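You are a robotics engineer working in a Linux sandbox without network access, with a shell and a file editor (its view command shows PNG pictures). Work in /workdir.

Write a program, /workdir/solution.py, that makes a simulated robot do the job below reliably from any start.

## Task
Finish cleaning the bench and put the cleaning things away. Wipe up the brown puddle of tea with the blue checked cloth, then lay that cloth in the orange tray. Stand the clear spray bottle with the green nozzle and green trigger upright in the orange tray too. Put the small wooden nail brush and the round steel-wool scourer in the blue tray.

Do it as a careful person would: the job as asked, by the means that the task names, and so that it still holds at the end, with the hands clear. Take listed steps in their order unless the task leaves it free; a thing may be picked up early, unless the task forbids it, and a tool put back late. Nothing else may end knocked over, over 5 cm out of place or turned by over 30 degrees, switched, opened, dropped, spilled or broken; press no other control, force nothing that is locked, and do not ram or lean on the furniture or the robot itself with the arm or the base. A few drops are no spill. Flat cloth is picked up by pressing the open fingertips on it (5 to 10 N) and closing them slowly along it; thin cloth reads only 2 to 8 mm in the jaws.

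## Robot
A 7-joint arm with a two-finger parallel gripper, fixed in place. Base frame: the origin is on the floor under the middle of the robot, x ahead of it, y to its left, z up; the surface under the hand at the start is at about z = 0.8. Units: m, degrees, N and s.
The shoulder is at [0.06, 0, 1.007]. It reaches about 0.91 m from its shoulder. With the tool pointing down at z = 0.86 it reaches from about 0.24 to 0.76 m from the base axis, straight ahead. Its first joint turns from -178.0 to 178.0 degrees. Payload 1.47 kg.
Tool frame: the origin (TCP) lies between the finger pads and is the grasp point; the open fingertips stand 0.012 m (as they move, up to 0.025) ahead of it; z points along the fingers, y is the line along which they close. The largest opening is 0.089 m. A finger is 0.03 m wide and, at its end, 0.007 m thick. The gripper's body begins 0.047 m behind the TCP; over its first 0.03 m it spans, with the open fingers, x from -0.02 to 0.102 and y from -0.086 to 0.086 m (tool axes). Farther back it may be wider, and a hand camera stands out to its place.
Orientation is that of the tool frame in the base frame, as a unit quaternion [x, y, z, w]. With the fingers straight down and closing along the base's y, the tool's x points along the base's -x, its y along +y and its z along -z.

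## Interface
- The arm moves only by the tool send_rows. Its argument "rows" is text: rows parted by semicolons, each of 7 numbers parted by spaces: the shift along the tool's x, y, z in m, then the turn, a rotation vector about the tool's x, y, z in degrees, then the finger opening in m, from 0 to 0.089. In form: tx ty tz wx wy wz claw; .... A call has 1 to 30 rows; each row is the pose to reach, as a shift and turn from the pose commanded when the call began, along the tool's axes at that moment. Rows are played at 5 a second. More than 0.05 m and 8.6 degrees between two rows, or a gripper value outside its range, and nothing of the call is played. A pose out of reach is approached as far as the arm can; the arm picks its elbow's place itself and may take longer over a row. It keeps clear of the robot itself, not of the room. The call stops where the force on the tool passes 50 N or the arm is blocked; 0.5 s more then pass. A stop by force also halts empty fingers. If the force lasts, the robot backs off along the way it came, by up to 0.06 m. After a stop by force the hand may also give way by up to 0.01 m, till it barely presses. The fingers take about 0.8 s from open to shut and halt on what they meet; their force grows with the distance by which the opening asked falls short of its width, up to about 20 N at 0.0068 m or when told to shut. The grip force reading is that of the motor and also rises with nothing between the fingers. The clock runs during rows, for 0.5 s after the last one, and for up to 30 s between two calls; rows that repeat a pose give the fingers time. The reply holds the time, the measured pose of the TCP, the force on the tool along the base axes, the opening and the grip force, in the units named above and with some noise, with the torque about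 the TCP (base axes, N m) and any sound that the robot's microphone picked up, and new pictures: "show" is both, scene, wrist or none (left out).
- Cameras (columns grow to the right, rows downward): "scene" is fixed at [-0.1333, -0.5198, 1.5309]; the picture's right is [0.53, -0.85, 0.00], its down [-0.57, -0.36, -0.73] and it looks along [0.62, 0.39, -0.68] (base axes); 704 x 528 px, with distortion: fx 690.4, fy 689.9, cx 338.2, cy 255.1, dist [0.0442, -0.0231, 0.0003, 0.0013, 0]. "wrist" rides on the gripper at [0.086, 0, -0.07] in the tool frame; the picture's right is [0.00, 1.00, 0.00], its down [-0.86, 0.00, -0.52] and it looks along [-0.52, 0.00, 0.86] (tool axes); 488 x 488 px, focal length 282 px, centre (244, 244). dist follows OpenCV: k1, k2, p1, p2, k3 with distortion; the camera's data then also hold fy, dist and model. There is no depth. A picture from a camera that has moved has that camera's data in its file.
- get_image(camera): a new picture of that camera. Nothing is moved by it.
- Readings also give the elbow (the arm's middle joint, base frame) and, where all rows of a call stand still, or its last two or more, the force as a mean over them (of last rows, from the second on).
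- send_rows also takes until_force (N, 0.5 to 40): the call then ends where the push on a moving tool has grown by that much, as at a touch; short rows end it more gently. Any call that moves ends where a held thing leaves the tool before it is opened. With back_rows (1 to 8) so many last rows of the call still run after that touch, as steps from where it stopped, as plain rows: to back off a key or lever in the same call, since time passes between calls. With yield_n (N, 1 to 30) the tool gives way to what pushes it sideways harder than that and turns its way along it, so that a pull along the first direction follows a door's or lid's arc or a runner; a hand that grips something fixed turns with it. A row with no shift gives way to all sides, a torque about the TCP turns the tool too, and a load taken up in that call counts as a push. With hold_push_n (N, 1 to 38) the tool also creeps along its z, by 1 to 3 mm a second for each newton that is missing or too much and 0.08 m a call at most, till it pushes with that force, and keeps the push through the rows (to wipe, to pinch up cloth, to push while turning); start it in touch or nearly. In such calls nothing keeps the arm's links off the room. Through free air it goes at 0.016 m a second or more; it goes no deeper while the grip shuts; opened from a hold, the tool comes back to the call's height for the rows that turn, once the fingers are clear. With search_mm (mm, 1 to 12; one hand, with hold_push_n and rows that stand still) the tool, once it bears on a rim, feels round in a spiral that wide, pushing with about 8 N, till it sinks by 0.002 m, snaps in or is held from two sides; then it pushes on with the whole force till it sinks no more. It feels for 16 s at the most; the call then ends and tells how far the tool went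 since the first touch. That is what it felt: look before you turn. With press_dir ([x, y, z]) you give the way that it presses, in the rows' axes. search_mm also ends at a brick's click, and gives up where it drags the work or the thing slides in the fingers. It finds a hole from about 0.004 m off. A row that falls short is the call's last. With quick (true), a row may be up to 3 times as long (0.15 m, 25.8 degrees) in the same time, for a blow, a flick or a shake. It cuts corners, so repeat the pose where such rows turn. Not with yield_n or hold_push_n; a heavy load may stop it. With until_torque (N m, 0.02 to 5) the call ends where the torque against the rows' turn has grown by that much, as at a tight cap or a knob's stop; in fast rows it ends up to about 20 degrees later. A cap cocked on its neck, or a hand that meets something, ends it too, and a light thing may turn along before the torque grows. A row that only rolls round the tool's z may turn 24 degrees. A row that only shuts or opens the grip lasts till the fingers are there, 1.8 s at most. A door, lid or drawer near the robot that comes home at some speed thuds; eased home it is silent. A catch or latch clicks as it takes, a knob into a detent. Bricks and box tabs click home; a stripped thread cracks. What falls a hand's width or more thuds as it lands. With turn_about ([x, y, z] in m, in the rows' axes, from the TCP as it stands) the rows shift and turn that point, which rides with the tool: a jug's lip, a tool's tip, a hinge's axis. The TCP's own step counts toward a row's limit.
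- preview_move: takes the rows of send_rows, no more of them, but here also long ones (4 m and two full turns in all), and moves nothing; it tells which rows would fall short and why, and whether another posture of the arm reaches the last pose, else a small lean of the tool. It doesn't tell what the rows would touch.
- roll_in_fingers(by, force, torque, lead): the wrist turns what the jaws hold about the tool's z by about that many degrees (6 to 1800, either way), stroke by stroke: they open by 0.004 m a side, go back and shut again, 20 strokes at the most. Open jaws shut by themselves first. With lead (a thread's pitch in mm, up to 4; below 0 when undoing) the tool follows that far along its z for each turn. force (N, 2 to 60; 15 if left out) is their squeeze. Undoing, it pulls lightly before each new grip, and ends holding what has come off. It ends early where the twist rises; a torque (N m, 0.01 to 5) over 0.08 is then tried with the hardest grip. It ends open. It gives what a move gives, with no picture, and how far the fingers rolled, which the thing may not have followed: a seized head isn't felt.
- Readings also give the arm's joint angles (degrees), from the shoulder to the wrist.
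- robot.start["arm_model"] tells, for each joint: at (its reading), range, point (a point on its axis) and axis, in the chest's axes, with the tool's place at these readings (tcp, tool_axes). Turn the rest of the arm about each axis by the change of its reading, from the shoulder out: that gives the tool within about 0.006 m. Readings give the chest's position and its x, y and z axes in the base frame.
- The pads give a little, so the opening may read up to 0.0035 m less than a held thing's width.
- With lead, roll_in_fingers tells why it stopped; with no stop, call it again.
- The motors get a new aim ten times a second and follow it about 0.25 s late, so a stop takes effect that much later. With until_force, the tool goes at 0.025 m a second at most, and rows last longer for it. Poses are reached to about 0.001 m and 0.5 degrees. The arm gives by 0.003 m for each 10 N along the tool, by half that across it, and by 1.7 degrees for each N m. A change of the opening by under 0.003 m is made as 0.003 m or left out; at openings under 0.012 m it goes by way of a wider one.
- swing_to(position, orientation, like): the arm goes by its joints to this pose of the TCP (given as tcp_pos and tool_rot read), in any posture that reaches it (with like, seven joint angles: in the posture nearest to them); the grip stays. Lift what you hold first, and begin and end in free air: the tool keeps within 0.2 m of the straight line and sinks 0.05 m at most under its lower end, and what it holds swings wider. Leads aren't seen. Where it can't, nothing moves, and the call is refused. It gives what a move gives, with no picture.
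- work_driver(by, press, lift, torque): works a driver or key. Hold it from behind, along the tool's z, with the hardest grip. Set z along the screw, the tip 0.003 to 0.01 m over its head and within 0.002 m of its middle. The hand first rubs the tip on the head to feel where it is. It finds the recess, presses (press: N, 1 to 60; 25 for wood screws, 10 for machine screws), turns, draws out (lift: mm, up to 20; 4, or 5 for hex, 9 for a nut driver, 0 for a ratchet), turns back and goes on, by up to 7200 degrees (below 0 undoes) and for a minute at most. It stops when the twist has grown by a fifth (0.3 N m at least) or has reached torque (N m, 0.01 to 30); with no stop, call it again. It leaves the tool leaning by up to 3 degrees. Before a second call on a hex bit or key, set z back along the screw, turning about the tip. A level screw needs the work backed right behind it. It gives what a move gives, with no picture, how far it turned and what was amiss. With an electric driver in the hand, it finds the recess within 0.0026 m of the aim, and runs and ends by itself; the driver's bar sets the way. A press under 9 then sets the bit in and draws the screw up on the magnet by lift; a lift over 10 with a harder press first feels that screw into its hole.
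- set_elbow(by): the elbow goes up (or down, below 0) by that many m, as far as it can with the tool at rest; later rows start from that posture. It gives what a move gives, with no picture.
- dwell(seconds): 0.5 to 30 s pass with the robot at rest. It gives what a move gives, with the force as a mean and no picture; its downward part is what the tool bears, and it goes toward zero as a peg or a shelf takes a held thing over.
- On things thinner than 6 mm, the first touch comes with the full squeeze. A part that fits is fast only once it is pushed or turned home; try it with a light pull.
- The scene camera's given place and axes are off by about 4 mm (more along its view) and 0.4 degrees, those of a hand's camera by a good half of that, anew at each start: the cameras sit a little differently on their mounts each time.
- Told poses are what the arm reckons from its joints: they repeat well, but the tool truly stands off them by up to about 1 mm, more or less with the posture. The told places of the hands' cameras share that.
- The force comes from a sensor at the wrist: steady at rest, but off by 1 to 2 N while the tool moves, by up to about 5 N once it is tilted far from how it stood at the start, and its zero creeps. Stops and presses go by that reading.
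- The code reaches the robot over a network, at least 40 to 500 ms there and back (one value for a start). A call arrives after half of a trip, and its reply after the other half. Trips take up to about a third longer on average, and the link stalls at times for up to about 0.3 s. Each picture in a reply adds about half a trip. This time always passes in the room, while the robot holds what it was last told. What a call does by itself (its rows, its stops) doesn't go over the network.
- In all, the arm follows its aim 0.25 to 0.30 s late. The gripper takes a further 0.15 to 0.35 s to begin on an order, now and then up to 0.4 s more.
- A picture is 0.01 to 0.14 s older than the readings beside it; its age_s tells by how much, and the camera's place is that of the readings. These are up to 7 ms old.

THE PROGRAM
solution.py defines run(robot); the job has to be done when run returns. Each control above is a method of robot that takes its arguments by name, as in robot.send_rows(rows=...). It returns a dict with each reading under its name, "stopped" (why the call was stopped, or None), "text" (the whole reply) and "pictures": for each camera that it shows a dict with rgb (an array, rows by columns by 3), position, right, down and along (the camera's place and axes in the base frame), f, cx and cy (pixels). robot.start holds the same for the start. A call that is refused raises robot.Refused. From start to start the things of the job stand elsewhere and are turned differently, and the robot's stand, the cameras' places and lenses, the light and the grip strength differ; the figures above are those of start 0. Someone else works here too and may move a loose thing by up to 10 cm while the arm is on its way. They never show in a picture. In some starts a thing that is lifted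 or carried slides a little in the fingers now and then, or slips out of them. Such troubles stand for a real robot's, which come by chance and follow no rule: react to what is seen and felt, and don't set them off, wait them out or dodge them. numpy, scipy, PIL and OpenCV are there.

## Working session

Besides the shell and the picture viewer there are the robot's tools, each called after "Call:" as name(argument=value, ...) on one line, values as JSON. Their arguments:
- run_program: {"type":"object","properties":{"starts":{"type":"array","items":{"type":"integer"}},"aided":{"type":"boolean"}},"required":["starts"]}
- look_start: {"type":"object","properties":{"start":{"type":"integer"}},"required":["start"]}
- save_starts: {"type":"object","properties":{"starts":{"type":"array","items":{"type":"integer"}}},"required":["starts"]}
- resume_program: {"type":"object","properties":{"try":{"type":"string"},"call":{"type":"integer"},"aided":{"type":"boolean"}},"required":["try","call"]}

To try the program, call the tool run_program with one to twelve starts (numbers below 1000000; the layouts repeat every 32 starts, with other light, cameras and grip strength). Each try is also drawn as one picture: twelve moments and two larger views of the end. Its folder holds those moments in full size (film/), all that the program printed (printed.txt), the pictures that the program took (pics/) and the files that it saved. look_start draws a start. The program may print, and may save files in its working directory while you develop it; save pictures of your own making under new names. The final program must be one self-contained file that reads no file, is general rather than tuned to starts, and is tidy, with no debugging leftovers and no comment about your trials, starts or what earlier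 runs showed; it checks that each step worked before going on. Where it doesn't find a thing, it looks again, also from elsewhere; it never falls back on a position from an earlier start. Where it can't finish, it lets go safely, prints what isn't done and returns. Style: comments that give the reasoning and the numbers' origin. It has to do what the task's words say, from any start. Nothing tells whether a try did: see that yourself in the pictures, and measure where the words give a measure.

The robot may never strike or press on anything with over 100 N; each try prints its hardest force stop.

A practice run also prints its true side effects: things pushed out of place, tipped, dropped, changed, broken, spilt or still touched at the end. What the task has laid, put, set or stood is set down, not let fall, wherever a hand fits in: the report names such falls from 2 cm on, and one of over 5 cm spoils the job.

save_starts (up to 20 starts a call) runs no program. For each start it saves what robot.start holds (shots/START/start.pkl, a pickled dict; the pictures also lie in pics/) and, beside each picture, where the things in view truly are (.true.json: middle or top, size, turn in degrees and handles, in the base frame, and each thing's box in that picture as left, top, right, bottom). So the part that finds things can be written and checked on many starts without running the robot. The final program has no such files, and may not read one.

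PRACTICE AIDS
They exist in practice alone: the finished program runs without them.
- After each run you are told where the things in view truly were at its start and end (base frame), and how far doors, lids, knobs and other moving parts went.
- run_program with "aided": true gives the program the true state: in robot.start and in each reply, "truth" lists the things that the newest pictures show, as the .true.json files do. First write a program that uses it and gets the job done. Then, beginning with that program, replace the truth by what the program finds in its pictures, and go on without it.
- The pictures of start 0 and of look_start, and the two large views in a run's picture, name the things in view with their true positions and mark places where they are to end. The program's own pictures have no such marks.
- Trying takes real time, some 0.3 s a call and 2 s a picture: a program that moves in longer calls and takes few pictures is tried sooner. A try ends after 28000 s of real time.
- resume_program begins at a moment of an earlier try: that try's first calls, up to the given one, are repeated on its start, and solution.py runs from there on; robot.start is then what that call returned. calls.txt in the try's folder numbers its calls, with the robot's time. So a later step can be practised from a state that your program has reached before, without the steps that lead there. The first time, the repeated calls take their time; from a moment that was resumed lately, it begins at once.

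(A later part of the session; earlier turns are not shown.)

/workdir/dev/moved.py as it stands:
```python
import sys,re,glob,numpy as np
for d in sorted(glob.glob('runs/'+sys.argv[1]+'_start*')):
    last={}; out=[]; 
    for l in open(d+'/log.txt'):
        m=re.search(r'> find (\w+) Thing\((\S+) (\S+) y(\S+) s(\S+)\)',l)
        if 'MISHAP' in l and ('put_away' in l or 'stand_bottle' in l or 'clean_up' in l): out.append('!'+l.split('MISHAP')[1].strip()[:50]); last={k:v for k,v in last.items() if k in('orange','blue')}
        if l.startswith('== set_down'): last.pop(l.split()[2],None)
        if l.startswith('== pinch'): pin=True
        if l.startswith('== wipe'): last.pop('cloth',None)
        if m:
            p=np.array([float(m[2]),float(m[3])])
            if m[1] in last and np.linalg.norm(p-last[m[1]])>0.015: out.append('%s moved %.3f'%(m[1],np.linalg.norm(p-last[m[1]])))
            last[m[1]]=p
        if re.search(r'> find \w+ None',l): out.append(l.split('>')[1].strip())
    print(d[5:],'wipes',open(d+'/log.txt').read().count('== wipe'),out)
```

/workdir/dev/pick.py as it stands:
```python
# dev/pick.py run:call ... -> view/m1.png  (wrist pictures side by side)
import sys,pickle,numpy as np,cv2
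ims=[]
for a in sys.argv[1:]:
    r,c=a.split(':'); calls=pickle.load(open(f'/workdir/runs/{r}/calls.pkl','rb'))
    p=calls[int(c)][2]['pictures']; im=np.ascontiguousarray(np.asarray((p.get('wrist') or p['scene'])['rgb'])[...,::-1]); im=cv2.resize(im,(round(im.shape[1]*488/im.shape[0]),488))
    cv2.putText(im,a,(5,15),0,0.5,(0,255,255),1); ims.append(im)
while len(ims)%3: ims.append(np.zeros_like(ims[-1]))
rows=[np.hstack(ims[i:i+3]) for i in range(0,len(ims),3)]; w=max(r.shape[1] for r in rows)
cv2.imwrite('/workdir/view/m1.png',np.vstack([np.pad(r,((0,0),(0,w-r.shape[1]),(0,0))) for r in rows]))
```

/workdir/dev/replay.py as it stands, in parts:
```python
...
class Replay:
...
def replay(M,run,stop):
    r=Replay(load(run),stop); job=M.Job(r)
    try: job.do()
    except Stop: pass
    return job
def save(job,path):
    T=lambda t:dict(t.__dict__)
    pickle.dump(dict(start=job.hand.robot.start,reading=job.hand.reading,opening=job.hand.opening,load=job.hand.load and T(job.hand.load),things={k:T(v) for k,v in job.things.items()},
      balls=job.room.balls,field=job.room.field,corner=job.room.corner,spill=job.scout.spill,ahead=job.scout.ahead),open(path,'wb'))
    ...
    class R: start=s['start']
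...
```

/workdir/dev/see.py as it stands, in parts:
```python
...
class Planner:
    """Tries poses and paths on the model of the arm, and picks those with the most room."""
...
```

Call:
run_program(starts=[149,156,140,131,135,136,142,143])

```text
start 149: the program ran to its end; ended at 697 s after 345 calls; force stops 0; side effects: none; picture: runs/028_start149/film.png
truly, at the start (base frame, m): checked cloth middle [0.421, 0.169, 0.803], its own corners [[0.512, 0.172, 0.805], [0.512, 0.177, 0.806], [0.501, 0.163, 0.809], [0.496, 0.166, 0.808]], 26% lying open; tray top [0.172, 0.503, 0.804], turned -138.0 degrees; green-topped spray bottle middle [0.537, 0.029, 0.907], turned -45.0 degrees; nail brush middle [0.433, 0.364, 0.817], turned -164.0 degrees; tray top [0.534, 0.594, 0.804], turned 34.0 degrees; steel scourer middle [0.665, 0.075, 0.817], turned -45.0 degrees; green nozzle middle [0.499, 0.066, 1.064], turned to 0.0 degrees (shut 0.0, open 90.0); green trigger middle [0.499, 0.067, 1.028], turned to -0.0 degrees (shut 0.0, open 30.0); spray head middle [0.536, 0.03, 0.941], turned -45.0 degrees
truly, at the end (base frame, m): checked cloth middle [0.169, 0.582, 0.816], its own corners [[0.218, 0.623, 0.806], [0.213, 0.627, 0.805], [0.206, 0.639, 0.825], [0.202, 0.634, 0.827]], 13% lying open; tray top [0.172, 0.503, 0.804], turned -138.0 degrees; green-topped spray bottle middle [0.249, 0.514, 0.911], turned 20.0 degrees; nail brush middle [0.577, 0.629, 0.821], turned -130.0 degrees; tray top [0.534, 0.594, 0.804], turned 34.0 degrees; steel scourer middle [0.621, 0.592, 0.821], turned 67.0 degrees; blue nozzle middle [0.431, 0.545, 1.068], turned to 0.0 degrees (shut 0.0, open 90.0); spray head middle [0.477, 0.569, 0.945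], turned 27.0 degrees; blue trigger middle [0.431, 0.545, 1.032], turned to -0.0 degrees (shut 0.0, open 30.0); spray head middle [0.247, 0.513, 0.945], turned 20.0 degrees; green nozzle middle [0.198, 0.495, 1.068], turned to 0.0 degrees (shut 0.0, open 90.0); green trigger middle [0.198, 0.495, 1.032], turned to -0.0 degrees (shut 0.0, open 30.0); blue-topped spray bottle middle [0.479, 0.57, 0.911], turned 27.0 degrees; kitchen cleaner trigger middle [0.78, 0.447, 1.025], turned to -0.0 degrees (shut 0.0, open 20.0); soap dispenser pump middle [0.785, 0.573, 0.958], slid to -0.0 (shut 0.0, open 0.013); sponge middle [0.636, 0.41, 0.816]
truly, parts that move: green nozzle turns from 0 (shut) to 90 (open) degrees: 0 at the start, 0 to 0 on the way, 0 at the end; green trigger turns from 0 (shut) to 30 (open) degrees: -0 at the start, -0 to -0 on the way, -0 at the end; blue nozzle turns from 0 (shut) to 90 (open) degrees: 0 at the start, 0 to 0 on the way, 0 at the end; blue trigger turns from 0 (shut) to 30 (open) degrees: -0 at the start, -0 to -0 on the way, -0 at the end; kitchen cleaner trigger turns from 0 (shut) to 20 (open) degrees: -0 at the start, -0 to -0 on the way, -0 at the end; soap dispenser pump slides from 0 (shut) to 13 (open) mm: -0 at the start, -0 to -0 on the way, -0 at the end
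While trying to put the nail brush in the blue tray: stopped in row 7: the held thing left the tool; the commanded pose is now the measured one
While trying to put the scourer in the blue tray: there is no clear way for the arm
While trying to put the scourer in the blue tray: there is no clear way for the arm
All done.

start 156: the program ran to its end; ended at 648 s after 266 calls; force stops 0; side effects: none; picture: runs/028_start156/film.png
truly, at the start (base frame, m): checked cloth middle [0.317, -0.229, 0.803], its own corners [[0.384, -0.291, 0.805], [0.387, -0.287, 0.806], [0.369, -0.289, 0.809], [0.368, -0.284, 0.808]], 26% lying open; tray top [0.28, 0.255, 0.804], turned 74.0 degrees; green-topped spray bottle middle [0.3, -0.41, 0.907], turned -90.0 degrees; nail brush middle [0.454, -0.201, 0.817], turned -86.0 degrees; steel scourer middle [0.418, -0.416, 0.817], turned 40.0 degrees; blue trigger middle [0.623, 0.018, 1.032], turned to -0.0 degrees (shut 0.0, open 30.0); blue nozzle middle [0.623, 0.018, 1.068], turned to 0.0 degrees (shut 0.0, open 90.0); spray head middle [0.674, 0.009, 0.945], turned -11.0 degrees; blue-topped spray bottle middle [0.676, 0.008, 0.911], turned -11.0 degrees; measuring jug middle [0.675, 0.25, 0.872], turned 110.0 degrees; plastic tray middle [0.28, 0.255, 0.826], turned 74.0 degrees; checked cloth middle [0.285, 0.31, 0.807], its own corners [[0.238, 0.387, 0.809], [0.235, 0.385, 0.81], [0.252, 0.382, 0.813], [0.252, 0.377, 0.813]], 27% lying open; plastic tray middle [0.735, -0.006, 0.826], turned -4.0 degrees; sponge middle [0.64, -0.21, 0.816]
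truly, at the end (base frame, m): checked cloth middle [0.314, 0.199, 0.818], its own corners [[0.326, 0.276, 0.82], [0.324, 0.275, 0.821], [0.341, 0.268, 0.825], [0.34, 0.263, 0.827]], 13% lying open; tray top [0.28, 0.255, 0.804], turned 74.0 degrees; green-topped spray bottle middle [0.226, 0.221, 0.911], turned 51.0 degrees; nail brush middle [0.801, 0.028, 0.821], turned 42.0 degrees; tray top [0.735, -0.006, 0.804], turned -4.0 degrees; steel scourer middle [0.758, -0.049, 0.821], turned -107.0 degrees; blue nozzle middle [0.624, 0.018, 1.068], turned to 0.0 degrees (shut 0.0, open 90.0); spray head middle [0.674, 0.009, 0.945], turned -10.0 degrees; blue trigger middle [0.623, 0.018, 1.032], turned to -0.0 degrees (shut 0.0, open 30.0); kitchen cleaner trigger middle [0.767, -0.286, 1.025], turned to -0.0 degrees (shut 0.0, open 20.0); blue-topped spray bottle middle [0.676, 0.009, 0.911], turned -10.0 degrees; soap dispenser pump middle [0.86, -0.2, 0.958], slid to -0.0 (shut 0.0, open 0.013); plastic tray middle [0.735, -0.006, 0.826], turned -4.0 degrees; sponge middle [0.64, -0.21, 0.816]
truly, parts that move: blue trigger turns from 0 (shut) to 30 (open) degrees: -0 at the start, -0 to -0 on the way, -0 at the end; blue nozzle turns from 0 (shut) to 90 (open) degrees: 0 at the start, 0 to 0 on the way, 0 at the end; green nozzle turns from 0 (shut) to 90 (open) degrees: 0 at the start, 0 to 0 on the way, 0 at the end; green trigger turns from 0 (shut) to 30 (open) degrees: -0 at the start, -0 to -0 on the way, -0 at the end; kitchen cleaner trigger turns from 0 (shut) to 20 (open) degrees: -0 at the start, -0 to -0 on the way, -0 at the end; soap dispenser pump slides from 0 (shut) to 13 (open) mm: -0 at the start, -0 to -0 on the way, -0 at the end
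While trying to put the nail brush in the blue tray: stopped in row 5: the held thing left the tool; the commanded pose is now the measured one
While trying to put the scourer in the blue tray: stopped in row 5: the held thing left the tool; the commanded pose is now the measured one
All done.

start 140: the program ran to its end; ended at 419 s after 204 calls; force stops 0; side effects: none; picture: runs/028_start140/film.png
truly, at the start (base frame, m): checked cloth middle [0.367, -0.229, 0.803], its own corners [[0.434, -0.291, 0.805], [0.437, -0.287, 0.806], [0.419, -0.289, 0.809], [0.418, -0.284, 0.808]], 26% lying open; tray top [0.389, 0.212, 0.804], turned 140.0 degrees; green-topped spray bottle middle [0.35, -0.41, 0.907], turned -90.0 degrees; nail brush middle [0.531, -0.228, 0.817], turned 157.0 degrees; tray top [0.729, -0.008, 0.804], turned 170.0 degrees; steel scourer middle [0.614, -0.382, 0.817], turned 64.0 degrees; plastic tray middle [0.389, 0.212, 0.826], turned 140.0 degrees; checked cloth middle [0.341, 0.239, 0.807], its own corners [[0.251, 0.227, 0.809], [0.252, 0.223, 0.81], [0.261, 0.238, 0.813], [0.266, 0.236, 0.813]], 27% lying open; green nozzle middle [0.35, -0.356, 1.064], turned to 0.0 degrees (shut 0.0, open 90.0); green trigger middle [0.35, -0.355, 1.028], turned to -0.0 degrees (shut 0.0, open 30.0); spray head middle [0.788, -0.03, 0.945], turned 163.0 degrees; spray head middle [0.35, -0.408, 0.941], turned -90.0 degrees
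truly, at the end (base frame, m): checked cloth middle [0.457, 0.218, 0.82], its own corners [[0.395, 0.264, 0.815], [0.395, 0.26, 0.814], [0.397, 0.261, 0.833], [0.403, 0.259, 0.834]], 13% lying open; tray top [0.389, 0.212, 0.804], turned 140.0 degrees; green-topped spray bottle middle [0.399, 0.145, 0.911], turned -20.0 degrees; nail brush middle [0.68, -0.045, 0.821], turned 142.0 degrees; tray top [0.729, -0.008, 0.804], turned 170.0 degrees; steel scourer middle [0.704, 0.03, 0.821], turned 113.0 degrees; spray head middle [0.788, -0.03, 0.945], turned 163.0 degrees; blue nozzle middle [0.837, -0.044, 1.068], turned to 0.0 degrees (shut 0.0, open 90.0); blue trigger middle [0.838, -0.044, 1.032], turned to -0.0 degrees (shut 0.0, open 30.0); spray head middle [0.397, 0.146, 0.945], turned -20.0 degrees; green nozzle middle [0.349, 0.163, 1.068], turned to 0.0 degrees (shut 0.0, open 90.0); green trigger middle [0.348, 0.164, 1.032], turned to -0.0 degrees (shut 0.0, open 30.0); blue-topped spray bottle middle [0.786, -0.029, 0.911], turned 163.0 degrees; kitchen cleaner trigger middle [0.817, -0.286, 1.025], turned to -0.0 degrees (shut 0.0, open 20.0); plastic tray middle [0.729, -0.008, 0.826], turned 170.0 degrees; measuring jug middle [0.725, 0.25, 0.872], turned 110.0 degrees
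truly, parts that move: green nozzle turns from 0 (shut) to 90 (open) degrees: 0 at the start, 0 to 0 on the way, 0 at the end; green trigger turns from 0 (shut) to 30 (open) degrees: -0 at the start, -0 to -0 on the way, -0 at the end; blue nozzle turns from 0 (shut) to 90 (open) degrees: 0 at the start, 0 to 0 on the way, 0 at the end; kitchen cleaner trigger turns from 0 (shut) to 20 (open) degrees: -0 at the start, -0 to -0 on the way, -0 at the end; blue trigger turns from 0 (shut) to 30 (open) degrees: -0 at the start, -0 to -0 on the way, -0 at the end; soap dispenser pump slides from 0 (shut) to 13 (open) mm: -0 at the start, -0 to -0 on the way, -0 at the end
All done.

start 131: the program ran to its end; ended at 552 s after 235 calls; force stops 0; side effects: none; picture: runs/028_start131/film.png
truly, at the start (base frame, m): checked cloth middle [0.417, -0.279, 0.803], its own corners [[0.484, -0.341, 0.805], [0.487, -0.337, 0.806], [0.469, -0.339, 0.809], [0.468, -0.334, 0.808]], 26% lying open; tray top [0.442, 0.214, 0.804], turned -94.0 degrees; green-topped spray bottle middle [0.4, -0.46, 0.907], turned -90.0 degrees; nail brush middle [0.616, -0.468, 0.817], turned 75.0 degrees; tray top [0.802, -0.054, 0.804], turned 178.0 degrees; steel scourer middle [0.762, -0.373, 0.817], turned -86.0 degrees; checked cloth middle [0.449, 0.16, 0.807], its own corners [[0.511, 0.094, 0.81], [0.514, 0.097, 0.81], [0.497, 0.096, 0.813], [0.496, 0.101, 0.813]], 27% lying open; plastic tray middle [0.442, 0.214, 0.826], turned -94.0 degrees
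truly, at the end (base frame, m): checked cloth middle [0.498, 0.256, 0.817], its own corners [[0.477, 0.197, 0.812], [0.483, 0.195, 0.81], [0.503, 0.185, 0.824], [0.503, 0.193, 0.826]], 14% lying open; tray top [0.442, 0.214, 0.804], turned -94.0 degrees; green-topped spray bottle middle [0.413, 0.28, 0.911], turned 17.0 degrees; nail brush middle [0.774, -0.013, 0.821], turned -161.0 degrees; tray top [0.802, -0.054, 0.804], turned 178.0 degrees; steel scourer middle [0.764, -0.101, 0.821], turned -159.0 degrees; spray head middle [0.863, -0.068, 0.945], turned 171.0 degrees; blue nozzle middle [0.914, -0.075, 1.068], turned to 0.0 degrees (shut 0.0, open 90.0); blue trigger middle [0.915, -0.076, 1.032], turned to -0.0 degrees (shut 0.0, open 30.0); kitchen cleaner trigger middle [0.867, -0.336, 1.025], turned to -0.0 degrees (shut 0.0, open 20.0); blue-topped spray bottle middle [0.861, -0.067, 0.911], turned 171.0 degrees; plastic tray middle [0.802, -0.054, 0.826], turned 178.0 degrees; soap dispenser pump middle [0.96, -0.25, 0.958], slid to -0.0 (shut 0.0, open 0.013); sponge middle [0.74, -0.26, 0.816]
truly, parts that move: green nozzle turns from 0 (shut) to 90 (open) degrees: 0 at the start, 0 to 0 on the way, 0 at the end; green trigger turns from 0 (shut) to 30 (open) degrees: -0 at the start, -0 to -0 on the way, -0 at the end; right double base unit door turns from 0 (shut) to 108 (open) degrees: 0 at the start, 0 to 0 on the way, 0 at the end; left double base unit door turns from 0 (shut) to 108 (open) degrees: 0 at the start, 0 to 0 on the way, 0 at the end; kitchen cleaner trigger turns from 0 (shut) to 20 (open) degrees: -0 at the start, -0 to -0 on the way, -0 at the end; top drawer slides from 0 (shut) to 475 (open) mm: 0 at the start, 0 to 0 on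 the way, 0 at the end; second drawer slides from 0 (shut) to 475 (open) mm: 0 at the start, 0 to 0 on the way, 0 at the end; third drawer slides from 0 (shut) to 475 (open) mm: 0 at the start, 0 to 0 on the way, 0 at the end
While trying to put the scourer in the blue tray: there is no clear way for the arm
All done.

start 135: the program ran to its end; ended at 505 s after 229 calls; force stops 0; side effects: none; picture: runs/028_start135/film.png
truly, at the start (base frame, m): checked cloth middle [0.367, -0.229, 0.803], its own corners [[0.434, -0.291, 0.805], [0.437, -0.287, 0.806], [0.419, -0.289, 0.809], [0.418, -0.284, 0.808]], 26% lying open; tray top [0.47, 0.212, 0.804], turned -169.0 degrees; green-topped spray bottle middle [0.35, -0.41, 0.907], turned -90.0 degrees; nail brush middle [0.57, -0.329, 0.817], turned -50.0 degrees; tray top [0.76, 0.01, 0.804], turned -90.0 degrees; steel scourer middle [0.724, -0.344, 0.817], turned -177.0 degrees; green nozzle middle [0.35, -0.356, 1.064], turned to 0.0 degrees (shut 0.0, open 90.0); green trigger middle [0.35, -0.355, 1.028], turned to -0.0 degrees (shut 0.0, open 30.0); checked cloth middle [0.419, 0.191, 0.807], its own corners [[0.372, 0.113, 0.809], [0.376, 0.111, 0.81], [0.37, 0.128, 0.813], [0.375, 0.13, 0.813]], 27% lying open; spray head middle [0.35, -0.408, 0.941], turned -90.0 degrees; plastic tray middle [0.47, 0.212, 0.826], turned -169.0 degrees; spray head middle [0.771, 0.072, 0.945], turned -97.0 degrees; blue nozzle middle [0.778, 0.123, 1.068], turned to 0.0 degrees (shut 0.0, open 90.0); blue trigger middle [0.778, 0.124, 1.032], turned to -0.0 degrees (shut 0.0, open 30.0)
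truly, at the end (base frame, m): checked cloth middle [0.503, 0.269, 0.819], its own corners [[0.442, 0.264, 0.814], [0.444, 0.261, 0.813], [0.446, 0.235, 0.833], [0.45, 0.236, 0.834]], 12% lying open; tray top [0.47, 0.212, 0.804], turned -169.0 degrees; green-topped spray bottle middle [0.535, 0.181, 0.911], turned -12.0 degrees; nail brush middle [0.801, -0.033, 0.821], turned 58.0 degrees; tray top [0.76, 0.01, 0.804], turned -90.0 degrees; steel scourer middle [0.737, -0.004, 0.821], turned -113.0 degrees; spray head middle [0.771, 0.072, 0.945], turned -97.0 degrees; blue nozzle middle [0.778, 0.123, 1.068], turned to 0.0 degrees (shut 0.0, open 90.0); blue trigger middle [0.778, 0.124, 1.032], turned to -0.0 degrees (shut 0.0, open 30.0); spray head middle [0.533, 0.182, 0.945], turned -12.0 degrees; green nozzle middle [0.483, 0.192, 1.068], turned to 0.0 degrees (shut 0.0, open 90.0); green trigger middle [0.482, 0.193, 1.032], turned to -0.0 degrees (shut 0.0, open 30.0); blue-topped spray bottle middle [0.771, 0.069, 0.911], turned -97.0 degrees; kitchen cleaner trigger middle [0.817, -0.286, 1.025], turned to -0.0 degrees (shut 0.0, open 20.0); plastic tray middle [0.76, 0.01, 0.826], turned -90.0 degrees; soap dispenser pump middle [0.91, -0.2, 0.958], slid to -0.0 (shut 0.0, open 0.013)
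truly, parts that move: green nozzle turns from 0 (shut) to 90 (open) degrees: 0 at the start, 0 to 0 on the way, 0 at the end; green trigger turns from 0 (shut) to 30 (open) degrees: -0 at the start, -0 to -0 on the way, -0 at the end; blue nozzle turns from 0 (shut) to 90 (open) degrees: 0 at the start, 0 to 0 on the way, 0 at the end; blue trigger turns from 0 (shut) to 30 (open) degrees: -0 at the start, -0 to -0 on the way, -0 at the end; kitchen cleaner trigger turns from 0 (shut) to 20 (open) degrees: -0 at the start, -0 to -0 on the way, -0 at the end; soap dispenser pump slides from 0 (shut) to 13 (open) mm: -0 at the start, -0 to -0 on the way, -0 at the end
While trying to put the nail brush in the blue tray: the brush is no longer where it was
All done.

start 136: the program ran to its end; ended at 619 s after 319 calls; force stops 0; side effects: none; picture: runs/028_start136/film.png
truly, at the start (base frame, m): checked cloth middle [0.367, -0.229, 0.803], its own corners [[0.434, -0.291, 0.805], [0.437, -0.287, 0.806], [0.419, -0.289, 0.809], [0.418, -0.284, 0.808]], 26% lying open; tray top [0.355, 0.214, 0.804], turned -88.0 degrees; green-topped spray bottle middle [0.35, -0.41, 0.907], turned -90.0 degrees; nail brush middle [0.602, -0.155, 0.817], turned -74.0 degrees; tray top [0.76, 0.01, 0.804], turned -90.0 degrees; steel scourer middle [0.653, -0.388, 0.817], turned 13.0 degrees; plastic tray middle [0.355, 0.214, 0.826], turned -88.0 degrees; checked cloth middle [0.367, 0.16, 0.807], its own corners [[0.435, 0.101, 0.809], [0.438, 0.104, 0.81], [0.42, 0.101, 0.813], [0.419, 0.106, 0.813]], 27% lying open; blue nozzle middle [0.778, 0.123, 1.068], turned to 0.0 degrees (shut 0.0, open 90.0); spray head middle [0.771, 0.072, 0.945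], turned -97.0 degrees; blue trigger middle [0.778, 0.124, 1.032], turned to -0.0 degrees (shut 0.0, open 30.0)
truly, at the end (base frame, m): checked cloth middle [0.299, 0.255, 0.821], its own corners [[0.28, 0.328, 0.813], [0.276, 0.327, 0.815], [0.297, 0.329, 0.815], [0.298, 0.325, 0.816]], 12% lying open; tray top [0.355, 0.214, 0.804], turned -88.0 degrees; green-topped spray bottle middle [0.397, 0.275, 0.911], turned 23.0 degrees; nail brush middle [0.797, -0.035, 0.821], turned 54.0 degrees; tray top [0.762, 0.01, 0.804], turned -90.0 degrees; steel scourer middle [0.728, -0.02, 0.821], turned 53.0 degrees; spray head middle [0.773, 0.072, 0.945], turned -97.0 degrees; blue nozzle middle [0.779, 0.123, 1.068], turned to 0.0 degrees (shut 0.0, open 90.0); blue trigger middle [0.779, 0.123, 1.032], turned to -0.0 degrees (shut 0.0, open 30.0); blue-topped spray bottle middle [0.772, 0.069, 0.911], turned -97.0 degrees; kitchen cleaner trigger middle [0.817, -0.286, 1.025], turned to -0.0 degrees (shut 0.0, open 20.0); soap dispenser pump middle [0.91, -0.2, 0.958], slid to -0.0 (shut 0.0, open 0.013); spray head middle [0.395, 0.274, 0.945], turned 23.0 degrees; plastic tray middle [0.762, 0.01, 0.826], turned -90.0 degrees; green nozzle middle [0.347, 0.254, 1.068], turned to 0.0 degrees (shut 0.0, open 90.0); green trigger middle [0.347, 0.253, 1.032], turned to -0.0 degrees (shut 0.0, open 30.0)
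truly, parts that move: blue nozzle turns from 0 (shut) to 90 (open) degrees: 0 at the start, 0 to 0 on the way, 0 at the end; blue trigger turns from 0 (shut) to 30 (open) degrees: -0 at the start, -0 to -0 on the way, -0 at the end; green nozzle turns from 0 (shut) to 90 (open) degrees: 0 at the start, 0 to 0 on the way, 0 at the end; green trigger turns from 0 (shut) to 30 (open) degrees: -0 at the start, -0 to -0 on the way, -0 at the end; kitchen cleaner trigger turns from 0 (shut) to 20 (open) degrees: -0 at the start, -0 to -0 on the way, -0 at the end; soap dispenser pump slides from 0 (shut) to 13 (open) mm: -0 at the start, -0 to -0 on the way, -0 at the end
While trying to put the nail brush in the blue tray: the brush is no longer where it was
While trying to put the nail brush in the blue tray: stopped in row 7: the held thing left the tool; the commanded pose is now the measured one
All done.

start 142: the program ran to its end; ended at 452 s after 226 calls; force stops 0; side effects: none; picture: runs/028_start142/film.png
truly, at the start (base frame, m): checked cloth middle [0.417, -0.229, 0.803], its own corners [[0.484, -0.291, 0.805], [0.487, -0.287, 0.806], [0.469, -0.289, 0.809], [0.468, -0.284, 0.808]], 26% lying open; tray top [0.378, 0.208, 0.804], turned 96.0 degrees; green-topped spray bottle middle [0.4, -0.41, 0.907], turned -90.0 degrees; nail brush middle [0.541, -0.111, 0.817], turned -101.0 degrees; tray top [0.81, 0.01, 0.804], turned -90.0 degrees; steel scourer middle [0.614, -0.33, 0.817], turned 164.0 degrees; green nozzle middle [0.4, -0.356, 1.064], turned to 0.0 degrees (shut 0.0, open 90.0); green trigger middle [0.4, -0.356, 1.028], turned to -0.0 degrees (shut 0.0, open 30.0); spray head middle [0.4, -0.408, 0.941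], turned -90.0 degrees; spray head middle [0.821, 0.072, 0.945], turned -97.0 degrees; plastic tray middle [0.378, 0.208, 0.826], turned 96.0 degrees; blue nozzle middle [0.828, 0.123, 1.068], turned to 0.0 degrees (shut 0.0, open 90.0); sponge middle [0.74, -0.21, 0.816]; blue trigger middle [0.828, 0.124, 1.032], turned to -0.0 degrees (shut 0.0, open 30.0)
truly, at the end (base frame, m): checked cloth middle [0.441, 0.167, 0.819], its own corners [[0.443, 0.104, 0.806], [0.449, 0.106, 0.805], [0.461, 0.102, 0.822], [0.461, 0.107, 0.822]], 11% lying open; tray top [0.378, 0.208, 0.804], turned 96.0 degrees; green-topped spray bottle middle [0.351, 0.145, 0.911], turned 18.0 degrees; nail brush middle [0.836, -0.045, 0.821], turned -140.0 degrees; tray top [0.81, 0.01, 0.804], turned -90.0 degrees; steel scourer middle [0.769, -0.018, 0.821], turned -166.0 degrees; spray head middle [0.821, 0.072, 0.945], turned -97.0 degrees; blue nozzle middle [0.828, 0.123, 1.068], turned to 0.0 degrees (shut 0.0, open 90.0); blue trigger middle [0.828, 0.124, 1.032], turned to -0.0 degrees (shut 0.0, open 30.0); blue-topped spray bottle middle [0.821, 0.069, 0.911], turned -97.0 degrees; kitchen cleaner trigger middle [0.867, -0.286, 1.025], turned to -0.0 degrees (shut 0.0, open 20.0); spray head middle [0.349, 0.145, 0.945], turned 18.0 degrees; green nozzle middle [0.3, 0.129, 1.068], turned to 0.0 degrees (shut 0.0, open 90.0); plastic tray middle [0.81, 0.01, 0.826], turned -90.0 degrees; green trigger middle [0.299, 0.129, 1.032], turned to -0.0 degrees (shut 0.0, open 30.0); soap dispenser pump middle [0.96, -0.2, 0.958], slid to -0.0 (shut 0.0, open 0.013)
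truly, parts that move: green nozzle turns from 0 (shut) to 90 (open) degrees: 0 at the start, 0 to 0 on the way, 0 at the end; green trigger turns from 0 (shut) to 30 (open) degrees: -0 at the start, -0 to -0 on the way, -0 at the end; blue nozzle turns from 0 (shut) to 90 (open) degrees: 0 at the start, 0 to 0 on the way, 0 at the end; blue trigger turns from 0 (shut) to 30 (open) degrees: -0 at the start, -0 to -0 on the way, -0 at the end; right double base unit door turns from 0 (shut) to 108 (open) degrees: 0 at the start, 0 to 0 on the way, 0 at the end; left double base unit door turns from 0 (shut) to 108 (open) degrees: 0 at the start, 0 to 0 on the way, 0 at the end; kitchen cleaner trigger turns from 0 (shut) to 20 (open) degrees: -0 at the start, -0 to -0 on the way, -0 at the end; soap dispenser pump slides from 0 (shut) to 13 (open) mm: -0 at the start, -0 to -0 on the way, -0 at the end
While trying to put the nail brush in the blue tray: the brush is no longer where it was
All done.

start 143: the program ran to its end; ended at 553 s after 229 calls; force stops 0; side effects: none; picture: runs/028_start143/film.png
truly, at the start (base frame, m): checked cloth middle [0.417, -0.229, 0.803], its own corners [[0.484, -0.291, 0.805], [0.487, -0.287, 0.806], [0.469, -0.289, 0.809], [0.468, -0.284, 0.808]], 26% lying open; tray top [0.395, 0.186, 0.804], turned -99.0 degrees; green-topped spray bottle middle [0.4, -0.41, 0.907], turned -90.0 degrees; nail brush middle [0.605, -0.541, 0.817], turned -89.0 degrees; tray top [0.81, 0.01, 0.804], turned -90.0 degrees; steel scourer middle [0.574, -0.227, 0.817], turned -103.0 degrees; green nozzle middle [0.4, -0.356, 1.064], turned to 0.0 degrees (shut 0.0, open 90.0); green trigger middle [0.4, -0.356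, 1.028], turned to -0.0 degrees (shut 0.0, open 30.0); spray head middle [0.4, -0.408, 0.941], turned -90.0 degrees
truly, at the end (base frame, m): checked cloth middle [0.353, 0.242, 0.819], its own corners [[0.358, 0.3, 0.805], [0.355, 0.299, 0.805], [0.341, 0.307, 0.807], [0.343, 0.303, 0.811]], 13% lying open; tray top [0.395, 0.186, 0.804], turned -99.0 degrees; green-topped spray bottle middle [0.448, 0.246, 0.911], turned 12.0 degrees; nail brush middle [0.849, -0.04, 0.821], turned 9.0 degrees; tray top [0.81, 0.01, 0.804], turned -90.0 degrees; steel scourer middle [0.772, 0.001, 0.821], turned -66.0 degrees; spray head middle [0.821, 0.072, 0.945], turned -97.0 degrees; blue nozzle middle [0.828, 0.123, 1.068], turned to 0.0 degrees (shut 0.0, open 90.0); blue trigger middle [0.828, 0.124, 1.032], turned to -0.0 degrees (shut 0.0, open 30.0); spray head middle [0.446, 0.245, 0.945], turned 12.0 degrees; blue-topped spray bottle middle [0.821, 0.069, 0.911], turned -97.0 degrees; green nozzle middle [0.395, 0.235, 1.068], turned to 0.0 degrees (shut 0.0, open 90.0); green trigger middle [0.395, 0.235, 1.032], turned to -0.0 degrees (shut 0.0, open 30.0); kitchen cleaner trigger middle [0.867, -0.286, 1.025], turned to -0.0 degrees (shut 0.0, open 20.0); plastic tray middle [0.81, 0.01, 0.826], turned -90.0 degrees; measuring jug middle [0.775, 0.25, 0.872], turned 110.0 degrees
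truly, parts that move: green nozzle turns from 0 (shut) to 90 (open) degrees: 0 at the start, 0 to 0 on the way, 0 at the end; green trigger turns from 0 (shut) to 30 (open) degrees: -0 at the start, -0 to -0 on the way, -0 at the end; blue nozzle turns from 0 (shut) to 90 (open) degrees: 0 at the start, 0 to 0 on the way, 0 at the end; blue trigger turns from 0 (shut) to 30 (open) degrees: -0 at the start, -0 to -0 on the way, -0 at the end; kitchen cleaner trigger turns from 0 (shut) to 20 (open) degrees: -0 at the start, -0 to -0 on the way, -0 at the end; soap dispenser pump slides from 0 (shut) to 13 (open) mm: -0 at the start, -0 to -0 on the way, -0 at the end
While trying to put the nail brush in the blue tray: the fingers met something on their way round the brush
All done.
```

```bash
cd /workdir; python dev/moved.py 028; for s in 149 131; do echo "--- $s"; grep -n "MISHAP\|^== " runs/028_start$s/log.txt | cut -c1-100 | tail -32 | tr '\n' '|'; done
```

```text
028_start131 wipes 1 ['!put_away scourer there is no clear way for the arm']
028_start135 wipes 1 ['!put_away brush the brush is no longer where it was']
028_start136 wipes 1 ['!put_away brush the brush is no longer where it was', '!put_away brush stopped in row 7: the held thing le', 'find brush None 0.0s', 'brush moved 0.080', 'brush moved 0.027']
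028_start140 wipes 1 []
028_start142 wipes 1 ['!put_away brush the brush is no longer where it was']
028_start143 wipes 1 ['!put_away brush the fingers met something on their ']
028_start149 wipes 1 ['!put_away brush stopped in row 7: the held thing le', 'brush moved 0.077', 'brush moved 0.037', '!put_away scourer there is no clear way for the arm', '!put_away scourer there is no clear way for the arm']
028_start156 wipes 1 ['!put_away brush stopped in row 5: the held thing le', '!put_away scourer stopped in row 5: the held thing ']
--- 149
193:== take brush|211:== set_down brush|214:!! MISHAP put_away brush stopped in row 7: the held thing left the tool; the commanded pose is n|215:== let_go |218:== put_away brush|229:== roll_brush |230:== take brush|261:== put_away brush|268:== roll_brush |269:== take brush|299:== put_away brush|316:== take brush|334:== set_down brush|345:== put_away brush|352:== put_away scourer|365:== take scourer|383:== set_down scourer|385:!! MISHAP put_away scourer there is no clear way for the arm|386:== let_go |392:== put_away scourer|407:== take scourer|425:== set_down scourer|427:!! MISHAP put_away scourer there is no clear way for the arm|428:== let_go |434:== put_away scourer|449:== take scourer|467:== set_down scourer|479:== put_away scourer|487:== clean_up |492:== stand_bottle |497:== put_away brush|502:== put_away scourer|--- 131
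1:== clean_up |2:== survey |72:== pinch_cloth |91:== wipe |104:== lay_cloth |114:== clean_up |128:== stand_bottle |140:== take bottle|158:== set_down bottle|170:== stand_bottle |177:== put_away brush|191:== take brush|209:== set_down brush|221:== put_away brush|228:== put_away scourer|241:== take scourer|260:== set_down scourer|262:!! MISHAP put_away scourer there is no clear way for the arm|263:== let_go |269:== put_away scourer|285:== take scourer|304:== set_down scourer|316:== put_away scourer|323:== clean_up |328:== stand_bottle |333:== put_away brush|338:== put_away scourer|
```

```bash
cd /workdir; sed -n 228,316p runs/028_start131/log.txt | grep -v -E "^[0-9]+ (swing_to|send_rows 2 |image)" | cut -c1-190; echo; sed -n 376,392p runs/028_start149/log.txt | cut -c1-190;  sed -n 418,434p runs/028_start149/log.txt | cut -c1-190; sed -n 458,472p runs/028_start149/log.txt | cut -c1-190
```

```text
== put_away scourer
  > find scourer Thing(0.764 -0.376 y-0 s1.00) 0.0s
  > find blue Thing(0.804 -0.057 y-2 s0.89) 0.0s
  > approaches  App([ 0.762 -0.098  0.834 60.318  8.527 -3.931] hov[ 0.76  -0.1    0.915] cost 0.46 clear 0.017) 6.2s
== take scourer
  > find scourer Thing(0.764 -0.376 y-0 s1.00) 0.0s
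  > approaches  App([  0.75   -0.382   0.835  45.701  46.    -16.587] hov[ 0.743 -0.385  0.915] cost 7.56 clear 0.005) 1.6s
  > route  n20 z 400 364 329 290 250 217 195 163 143 123 clear 0.013 1.0s
173 send_rows 28  t 398.4 p [0.6669, -0.3504, 0.9422] F [-0.1, -0.3, 1.3] gap 0.0888 q [-34, 35, -9, 85, 63, 55, -115]  
174 send_rows 4  t 400.2 p [0.7435, -0.3848, 0.9143] F [0.0, 0.3, 0.6] gap 0.0888 q [-35, 56, -8, 55, 60, 58, -105]  
  > home_in scourer App([  0.751  -0.384   0.835  45.701  46.    -16.587] hov[ 0.744 -0.387  0.915] cost 7.56 clear 0.005) 2.7s
177 send_rows 17 {'until_force': 3.0} t 406.6 p [0.7508, -0.3833, 0.8341] F [0.3, -0.1, 0.4] gap 0.0888 q [-35, 64, -5, 53, 62, 53, -110]  
  > share steel 0.8614423274993896 0.0s
  > is_in_place scourer True 0.0s
179 send_rows 11  t 411.9 p [0.7514, -0.3842, 0.8371] F [-1.0, 0.5, 3.9] gap 0.0408 q [-36, 64, -5, 52, 62, 53, -110]  
180 send_rows 4  t 413.6 p [0.7492, -0.3841, 0.8572] F [0.0, 0.0, 0.2] gap 0.0408 q [-36, 62, -6, 54, 61, 54, -109]  
  > approaches  App([  0.766  -0.093   0.847 -34.628  36.32  -10.162] hov[ 0.764 -0.092  0.928] cost 0.69 clear 0.014) 5.7s
== set_down scourer
  > route  n18 z 62 62 68 92 113 128 128 128 128 clear -1.000 1.4s
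!! MISHAP put_away scourer there is no clear way for the arm
== let_go 
  > route  n10 z 63 69 75 81 87 94 101 108 115 115 clear -0.007 0.8s
183 send_rows 11  t 425.2 p [0.7441, -0.3865, 0.9148] F [0.1, 0.3, 0.7] gap 0.0408 q [-36, 57, -6, 54, 58, 58, -105]  
184 send_rows 23 {'until_force': 2.0} t 429.6 p [0.7435, -0.3878, 0.8371] F [-3.1, 0.9, 3.4] gap 0.0408 q [-36, 63, -6, 54, 63, 54, -111] STOP stopped in row 18: the force on the tool change
185 send_rows 8  t 433.8 p [0.7439, -0.3866, 0.8366] F [0.0, 0.0, 0.8] gap 0.076 q [-35, 63, -6, 55, 63, 54, -111]  
186 send_rows 6  t 435.9 p [0.7028, -0.4043, 0.8769] F [0.1, 0.2, 0.5] gap 0.076 q [-38, 53, -7, 64, 62, 56, -114]  
== put_away scourer
  > route  n22 z 83 95 114 168 205 234 264 294 323 353 383 clear 0.022 0.9s
188 send_rows 28  t 443.7 p [0.5209, -0.2901, 1.1383] F [0.1, 0.2, 0.9] gap 0.076 q [-33, -9, -2, 111, 10, 49, -26]  
189 send_rows 9  t 446.4 p [0.5009, -0.2768, 1.1999] F [-0.1, 0.2, 0.7] gap 0.076 q [-34, -9, 2, 97, 0, 67, 0]  
  > find scourer Thing(0.761 -0.387 y-0 s0.99) 0.0s
  > find blue Thing(0.804 -0.057 y-2 s0.90) 0.0s
  > approaches  App([ 0.761 -0.098  0.834 60.601  9.273 -3.154] hov[ 0.758 -0.101  0.915] cost 0.49 clear 0.017) 5.9s
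== take scourer
  > find scourer Thing(0.762 -0.386 y-0 s1.00) 0.0s
  > approaches  App([ 0.751 -0.39   0.832 28.462 46.    -5.816] hov[ 0.745 -0.392  0.912] cost 4.40 clear 0.005) 1.5s
  > route  n19 z 392 335 278 250 237 224 191 156 121 112 clear 0.011 1.0s
203 send_rows 28  t 478.1 p [0.6969, -0.3658, 0.9206] F [-0.2, 0.0, 0.6] gap 0.0888 q [-40, 42, 2, 77, 54, 48, -98]  
204 send_rows 3  t 480.4 p [0.7441, -0.3935, 0.9127] F [0.0, -0.1, 1.0] gap 0.0888 q [-39, 56, 1, 55, 49, 53, -90]  
  > home_in scourer App([ 0.753 -0.391  0.832 28.462 46.    -5.816] hov[ 0.747 -0.393  0.912] cost 4.40 clear 0.005) 2.6s
207 send_rows 17 {'until_force': 3.0} t 486.7 p [0.7542, -0.3897, 0.8323] F [0.0, 0.3, 0.4] gap 0.0888 q [-39, 65, 3, 52, 50, 48, -94]  
  > share steel 0.860065221786499 0.0s
  > is_in_place scourer True 0.0s
209 send_rows 11  t 491.8 p [0.7544, -0.3905, 0.8352] F [-1.3, 0.4, 4.5] gap 0.0424 q [-39, 64, 4, 52, 51, 48, -94]  
210 send_rows 4  t 493.6 p [0.7513, -0.3909, 0.8543] F [0.1, -0.1, 0.3] gap 0.0424 q [-39, 62, 3, 53, 50, 50, -93]  
  > approaches  App([  0.76   -0.094   0.844 -45.796  37.203  -3.987] hov[ 0.751 -0.082  0.925] cost 0.63 clear 0.015) 6.0s
== set_down scourer
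  > route  n18 z 63 74 78 83 100 125 125 125 125 clear 0.013 1.5s
212 send_rows 28  t 508.0 p [0.7224, -0.1038, 0.9245] F [-0.1, 0.3, 0.0] gap 0.0424 q [51, 54, -70, 99, 34, 34, 27]  
  > share blue 0.8714002881731305 0.0s
  > is_in_place blue True 0.0s
215 send_rows 11 {'until_force': 2.0} t 513.1 p [0.757, -0.0902, 0.8744] F [-0.1, 0.3, 0.7] gap 0.0424 q [45, 61, -63, 90, 35, 33, 31]  
216 send_rows 16 {'until_force': 2.0} t 516.5 p [0.7602, -0.0939, 0.8448] F [0.0, -0.1, 1.3] gap 0.0424 q [43, 64, -61, 89, 36, 31, 32] STOP stopped in row 13: the force on the tool changed 
  > lower  0.0011364676666489881 0.0s
217 send_rows 9  t 521.0 p [0.7602, -0.0935, 0.8447] F [-0.1, 0.3, 0.6] gap 0.0852 q [43, 63, -61, 89, 36, 32, 32]  
218 send_rows 8  t 523.6 p [0.7503, -0.0827, 0.9244] F [0.2, 0.2, 0.6] gap 0.0848 q [48, 56, -67, 90, 31, 38, 32]  
== put_away scourer

258 send_rows 17 {'until_force': 3.0} t 522.1 p [0.6646, 0.0725, 0.8309] F [0.8, 1.0, 0.3] gap 0.0887 q [7, 26, -1, 112, 2, 24, -4]  
259 image wrist
  > share steel 0.9998806715011597 0.0s
  > is_in_place scourer True 0.0s
260 send_rows 11  t 526.4 p [0.6655, 0.0731, 0.8372] F [-1.4, 0.5, 8.9] gap 0.0428 q [7, 25, 0, 112, 2, 24, -4]  
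261 send_rows 3  t 528.2 p [0.6603, 0.0724, 0.8493] F [0.9, 0.9, 0.1] gap 0.0422 q [8, 24, -1, 112, 1, 28, -3]  
  > approaches  App([  0.613   0.586   0.847 122.124  16.7   -24.82 ] hov[0.603 0.566 0.928] cost 3.69 clear 0.005) 6.6s
== set_down scourer
  > route  n29 z 63 63 65 66 68 68 68 102 128 128 clear -0.005 2.3s
!! MISHAP put_away scourer there is no clear way for the arm
== let_go 
  > route  n10 z 56 62 68 74 80 86 92 99 105 111 clear 0.060 0.7s
264 send_rows 11  t 540.7 p [0.6559, 0.0722, 0.9118] F [0.8, 1.0, 0.0] gap 0.0415 q [8, 17, -1, 111, 2, 35, -3]  
265 send_rows 23 {'until_force': 2.0} t 544.7 p [0.6554, 0.0722, 0.8376] F [0.3, 1.0, 1.4] gap 0.0415 q [7, 24, 0, 114, 2, 24, -4] STOP stopped in row 17: the force on the tool changed by as
266 send_rows 8  t 548.0 p [0.6553, 0.0715, 0.8375] F [0.7, 0.9, 0.2] gap 0.0765 q [7, 24, 0, 114, 2, 24, -4]  
267 send_rows 5  t 549.6 p [0.6374, 0.0683, 0.8946] F [0.9, 0.8, 0.4] gap 0.0765 q [7, 15, -1, 116, 2, 31, -3]  
== put_away scourer
286 send_rows 17 {'until_force': 3.0} t 581.5 p [0.6559, 0.0723, 0.831] F [0.8, 0.6, 0.2] gap 0.0887 q [6, 25, 0, 112, -1, 27, 1]  
287 image wrist
  > share steel 0.9999331831932068 0.0s
  > is_in_place scourer True 0.0s
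288 send_rows 11  t 585.5 p [0.6569, 0.0724, 0.8366] F [-1.8, -0.3, 8.6] gap 0.0415 q [6, 25, 1, 112, 0, 28, 0]  
289 send_rows 3  t 587.2 p [0.6519, 0.0723, 0.8505] F [0.9, 0.6, -0.1] gap 0.0422 q [6, 23, 1, 112, -1, 30, 1]  
  > approaches  App([  0.613   0.585   0.847 120.389  16.068 -25.   ] hov[0.597 0.556 0.928] cost 3.66 clear 0.005) 6.3s
== set_down scourer
  > route  n29 z 62 64 66 67 68 69 87 111 128 128 clear -0.005 2.1s
!! MISHAP put_away scourer there is no clear way for the arm
== let_go 
  > route  n10 z 57 63 69 75 81 87 93 99 105 111 clear 0.060 0.7s
292 send_rows 11  t 599.3 p [0.6475, 0.0719, 0.9107] F [0.8, 0.8, 0.1] gap 0.0408 q [6, 17, 1, 110, -1, 38, 1]  
293 send_rows 23 {'until_force': 2.0} t 603.3 p [0.648, 0.0727, 0.8373] F [0.7, 0.6, 0.9] gap 0.0411 q [6, 24, 1, 114, -1, 28, 1] STOP stopped in row 17: the force on the tool changed by as 
294 send_rows 8  t 606.3 p [0.6478, 0.0726, 0.8369] F [0.8, 0.7, 0.2] gap 0.0765 q [6, 24, 1, 114, -1, 28, 1]  
295 send_rows 5  t 607.9 p [0.6318, 0.0709, 0.8949] F [0.6, 0.4, 0.1] gap 0.0765 q [6, 15, 1, 115, -1, 35, 1]  
== put_away scourer
313 send_rows 2  t 633.6 p [0.6346, 0.0719, 0.9106] F [0.6, 0.3, 0.3] gap 0.0884 q [6, 14, 1, 114, 0, 37, 1]  
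  > home_in scourer App([ 0.647  0.074  0.831  6.907 15.55  -0.004] hov[0.635 0.073 0.911] cost 0.00 clear 0.060) 1.5s
314 send_rows 17 {'until_force': 3.0} t 637.6 p [0.6477, 0.0738, 0.8317] F [0.5, 0.3, 0.1] gap 0.0884 q [7, 24, 1, 114, -1, 26, 1]  
315 image wrist
  > share steel 0.9993977546691895 0.0s
  > is_in_place scourer True 0.0s
316 send_rows 11  t 641.9 p [0.6479, 0.074, 0.8366] F [-1.0, -0.1, 8.4] gap 0.0415 q [6, 23, 1, 115, -1, 26, 1]  
317 send_rows 3  t 643.1 p [0.6424, 0.0742, 0.8506] F [0.4, 0.3, 0.1] gap 0.0415 q [7, 21, 0, 114, -1, 29, 2]  
  > approaches  App([  0.612   0.586   0.847 119.746  12.566 -25.   ] hov[0.597 0.565 0.928] cost 3.71 clear 0.004) 6.3s
== set_down scourer
  > route  n29 z 62 62 62 64 88 113 128 128 128 128 clear 0.012 2.3s
319 send_rows 28  t 657.9 p [0.5296, 0.4258, 0.928] F [0.7, 0.6, 0.1] gap 0.0411 q [33, 23, 12, 100, -19, 43, -4]  
320 send_rows 21  t 662.6 p [0.5978, 0.5642, 0.9277] F [0.5, 0.1, 0.2] gap 0.0411 q [30, 50, 27, 64, -22, 43, -62]  
321 image wrist
  > share blue 1.0 0.0s
```

```bash
cd /workdir; cat > /tmp/mk.py <<'E'
import sys,pickle; sys.path.insert(0,'dev')
import replay as R, see as M
for run,n in [a.split(':') for a in sys.argv[1:]]:
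    rec={}
    f=M.Planner.route
    def g(self,goal,balls):
        rec['goal']=goal; rec['balls']=balls; return f(self,goal,balls)
    M.Planner.route=g
    job=R.replay(M,run,int(n)); M.Planner.route=f
    R.save(job,f'/tmp/st_{run}_{n}.pkl'); pickle.dump(rec,open(f'/tmp/rt_{run}_{n}.pkl','wb')); print(run,rec['goal'],job.hand.pose)
E
(python /tmp/mk.py 028_start131:180 & python /tmp/mk.py 028_start149:261 ; wait); sed -n 195,212p runs/028_start143/log.txt | cut -c1-200
```

```text
028_start131 [  0.7642757   -0.09172449   0.92813285 -34.62836343  36.31986858
 -10.16180893] [  0.7492      -0.3841       0.8572      45.59320798  45.97556157
 -16.6307897 ]
While trying to put the nail brush in the blue tray: stopped in row 7: the held thing left the tool; the commanded pose is now the measured one
028_start149 [  0.60274327   0.56585363   0.92839543 122.12436185  16.70032138
 -24.8204117 ] [ 0.6603      0.0724      0.8493      8.74141102 16.5759772  -0.34699885]
137 send_rows 2  t 332.1 p [0.4854, -0.4231, 1.2198] F [0.3, 0.1, -0.4] gap 0.0885 q [-39, 4, -7, 82, 1, 64, -1]  
138 image wrist
  > find brush Thing(0.606 -0.540 y-88 s1.00) 0.1s
  > approaches  App([  0.604  -0.548   0.834 -88.282  18.344   7.766] hov[ 0.598 -0.535  0.914] cost 1.73 clear 0.011) 1.5s
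  > route  n17 z 401 369 337 310 257 200 161 121 114 clear 0.025 0.9s
140 send_rows 25  t 342.1 p [0.5967, -0.5347, 0.9139] F [0.2, 0.0, 0.0] gap 0.0576 q [-41, 50, -4, 58, -6, 53, 46]  
141 image wrist
142 send_rows 2  t 344.4 p [0.5987, -0.535, 0.9138] F [0.2, 0.0, 0.1] gap 0.0576 q [-41, 50, -4, 57, -5, 54, 47]  
  > home_in brush App([  0.605  -0.548   0.834 -88.282  18.344   7.766] hov[ 0.599 -0.534  0.914] cost 1.73 clear 0.011) 2.5s
143 send_rows 17 {'until_force': 3.0} t 348.9 p [0.6042, -0.546, 0.8417] F [0.1, -0.1, -0.3] gap 0.0576 q [-41, 58, -4, 55, -5, 48, 47] STOP stopped in row 17: the force on the tool changed by as much
144 send_rows 3  t 350.4 p [0.5984, -0.5346, 0.9152] F [0.2, -0.1, 0.3] gap 0.0576 q [-40, 50, -5, 58, -4, 54, 46]  
!! MISHAP put_away brush the fingers met something on their way round the brush
== let_go 
145 send_rows 5  t 352.4 p [0.5903, -0.5153, 0.9712] F [0.0, 0.1, -0.3] gap 0.0576 q [-39, 43, -5, 61, -4, 58, 46]  
== put_away brush
  > route  n16 z 185 214 243 271 300 328 357 386 clear 0.056 0.0s
147 send_rows 17  t 357.4 p [0.433, -0.3616, 1.1998] F [0.1, 0.0, -0.2] gap 0.0576 q [-41, -9, -3, 97, -1, 66, 0]  
148 swing_to   t 359.0 p [0.4875, -0.4212, 1.2202] F [0.0, 0.1, -0.3] gap 0.0576 q [-41, 4, -4, 82, 0, 64, 0]  
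```

```bash
cd /workdir; sed -n 212,240p runs/028_start143/log.txt | grep -E "find|home_in|share|until" | cut -c1-200; python dev/pick.py 028_start143:141 028_start143:150 028_start136:139; grep -n "send_rows.*STOP\|MISHAP\|> lower" runs/028_start136/log.txt | cut -c1-220
```

```text
  > find brush Thing(0.624 -0.487 y89 s1.00) 0.1s
  > find brush Thing(0.624 -0.487 y90 s1.00) 0.0s
  > find blue Thing(0.810 0.011 y90 s0.83) 0.0s
  > find brush Thing(0.623 -0.487 y90 s1.00) 0.1s
  > home_in brush App([  0.62   -0.452   0.834 -90.476  46.     14.125] hov[ 0.591 -0.369  0.914] cost 8.33 clear 0.001) 1.6s
167 send_rows 24 {'until_force': 3.0} t 404.9 p [0.6206, -0.4521, 0.8351] F [0.3, 0.1, 0.1] gap 0.0576 q [-27, 42, -12, 92, -72, 20, 115]  
83:60 send_rows 23 {'until_force': 5.0} t 78.8 p [0.3759, -0.2295, 0.8257] F [-0.3, 0.0, 2.0] gap 0.0552 q [16, -2, -52, 144, -2, 36, 36] STOP stopped in row 23: the force on the tool changed by as much as was asked; the
94:67 send_rows 18 {'until_force': 4.0} t 96.7 p [0.414, -0.0296, 0.8357] F [0.4, 0.1, 2.1] gap 0.0055 q [29, -11, -34, 151, -10, 38, 33] STOP stopped in row 15: the force on the tool changed by as much as was asked; the
110:77 send_rows 27 {'until_force': 2.0} t 131.9 p [0.3022, 0.2566, 0.8446] F [0.0, 0.3, 0.6] gap 0.0055 q [66, -11, -20, 151, -6, 40, -33] STOP stopped in row 25: the force on the tool changed by as much as was asked; t
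165:116 send_rows 15 {'until_force': 2.0} t 201.4 p [0.3945, 0.2758, 1.0488] F [0.1, 0.4, 0.4] gap 0.0268 q [15, -10, 22, 113, 4, 76, 12] STOP stopped in row 12: the force on the tool changed by as much as was asked; the
166:  > lower  3.917301484590574e-05 0.0s
206:!! MISHAP put_away brush the brush is no longer where it was
250:171 send_rows 13  t 322.7 p [0.6307, -0.0737, 0.9387] F [-0.2, 0.5, 1.0] gap 0.0092 q [-21, 16, 8, 105, 20, 52, -80] STOP stopped in row 7: the held thing left the tool; the commanded pose is now the measured one 
251:!! MISHAP put_away brush stopped in row 7: the held thing left the tool; the commanded pose is now the measured one
303:206 send_rows 25 {'until_force': 2.0} t 384.3 p [0.5285, -0.0565, 0.8452] F [0.5, 0.5, 1.2] gap 0.0279 q [-38, 29, 10, 111, 48, 77, 130] STOP stopped in row 15: the force on the tool changed by as much as was asked; 
342:232 send_rows 24 {'until_force': 2.0} t 442.4 p [0.4932, -0.0352, 0.838] F [0.1, 0.4, 0.9] gap 0.0341 q [22, -1, -36, 155, 131, 37, -67] STOP stopped in row 19: the force on the tool changed by as much as was asked; 
390:264 send_rows 16 {'until_force': 2.0} t 524.0 p [0.7944, -0.0378, 0.843] F [0.0, 0.7, 0.7] gap 0.0361 q [-3, 55, -6, 59, 23, 57, -72] STOP stopped in row 10: the force on the tool changed by as much as was asked; the
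391:  > lower  0.006511877825684742 0.0s
439:296 send_rows 16 {'until_force': 2.0} t 594.7 p [0.7242, -0.0199, 0.8433] F [0.0, 0.7, 1.0] gap 0.0425 q [-8, 38, 7, 88, -3, 44, -9] STOP stopped in row 13: the force on the tool changed by as much as was asked; the 
440:  > lower  0.0003099421398462532 0.0s
```

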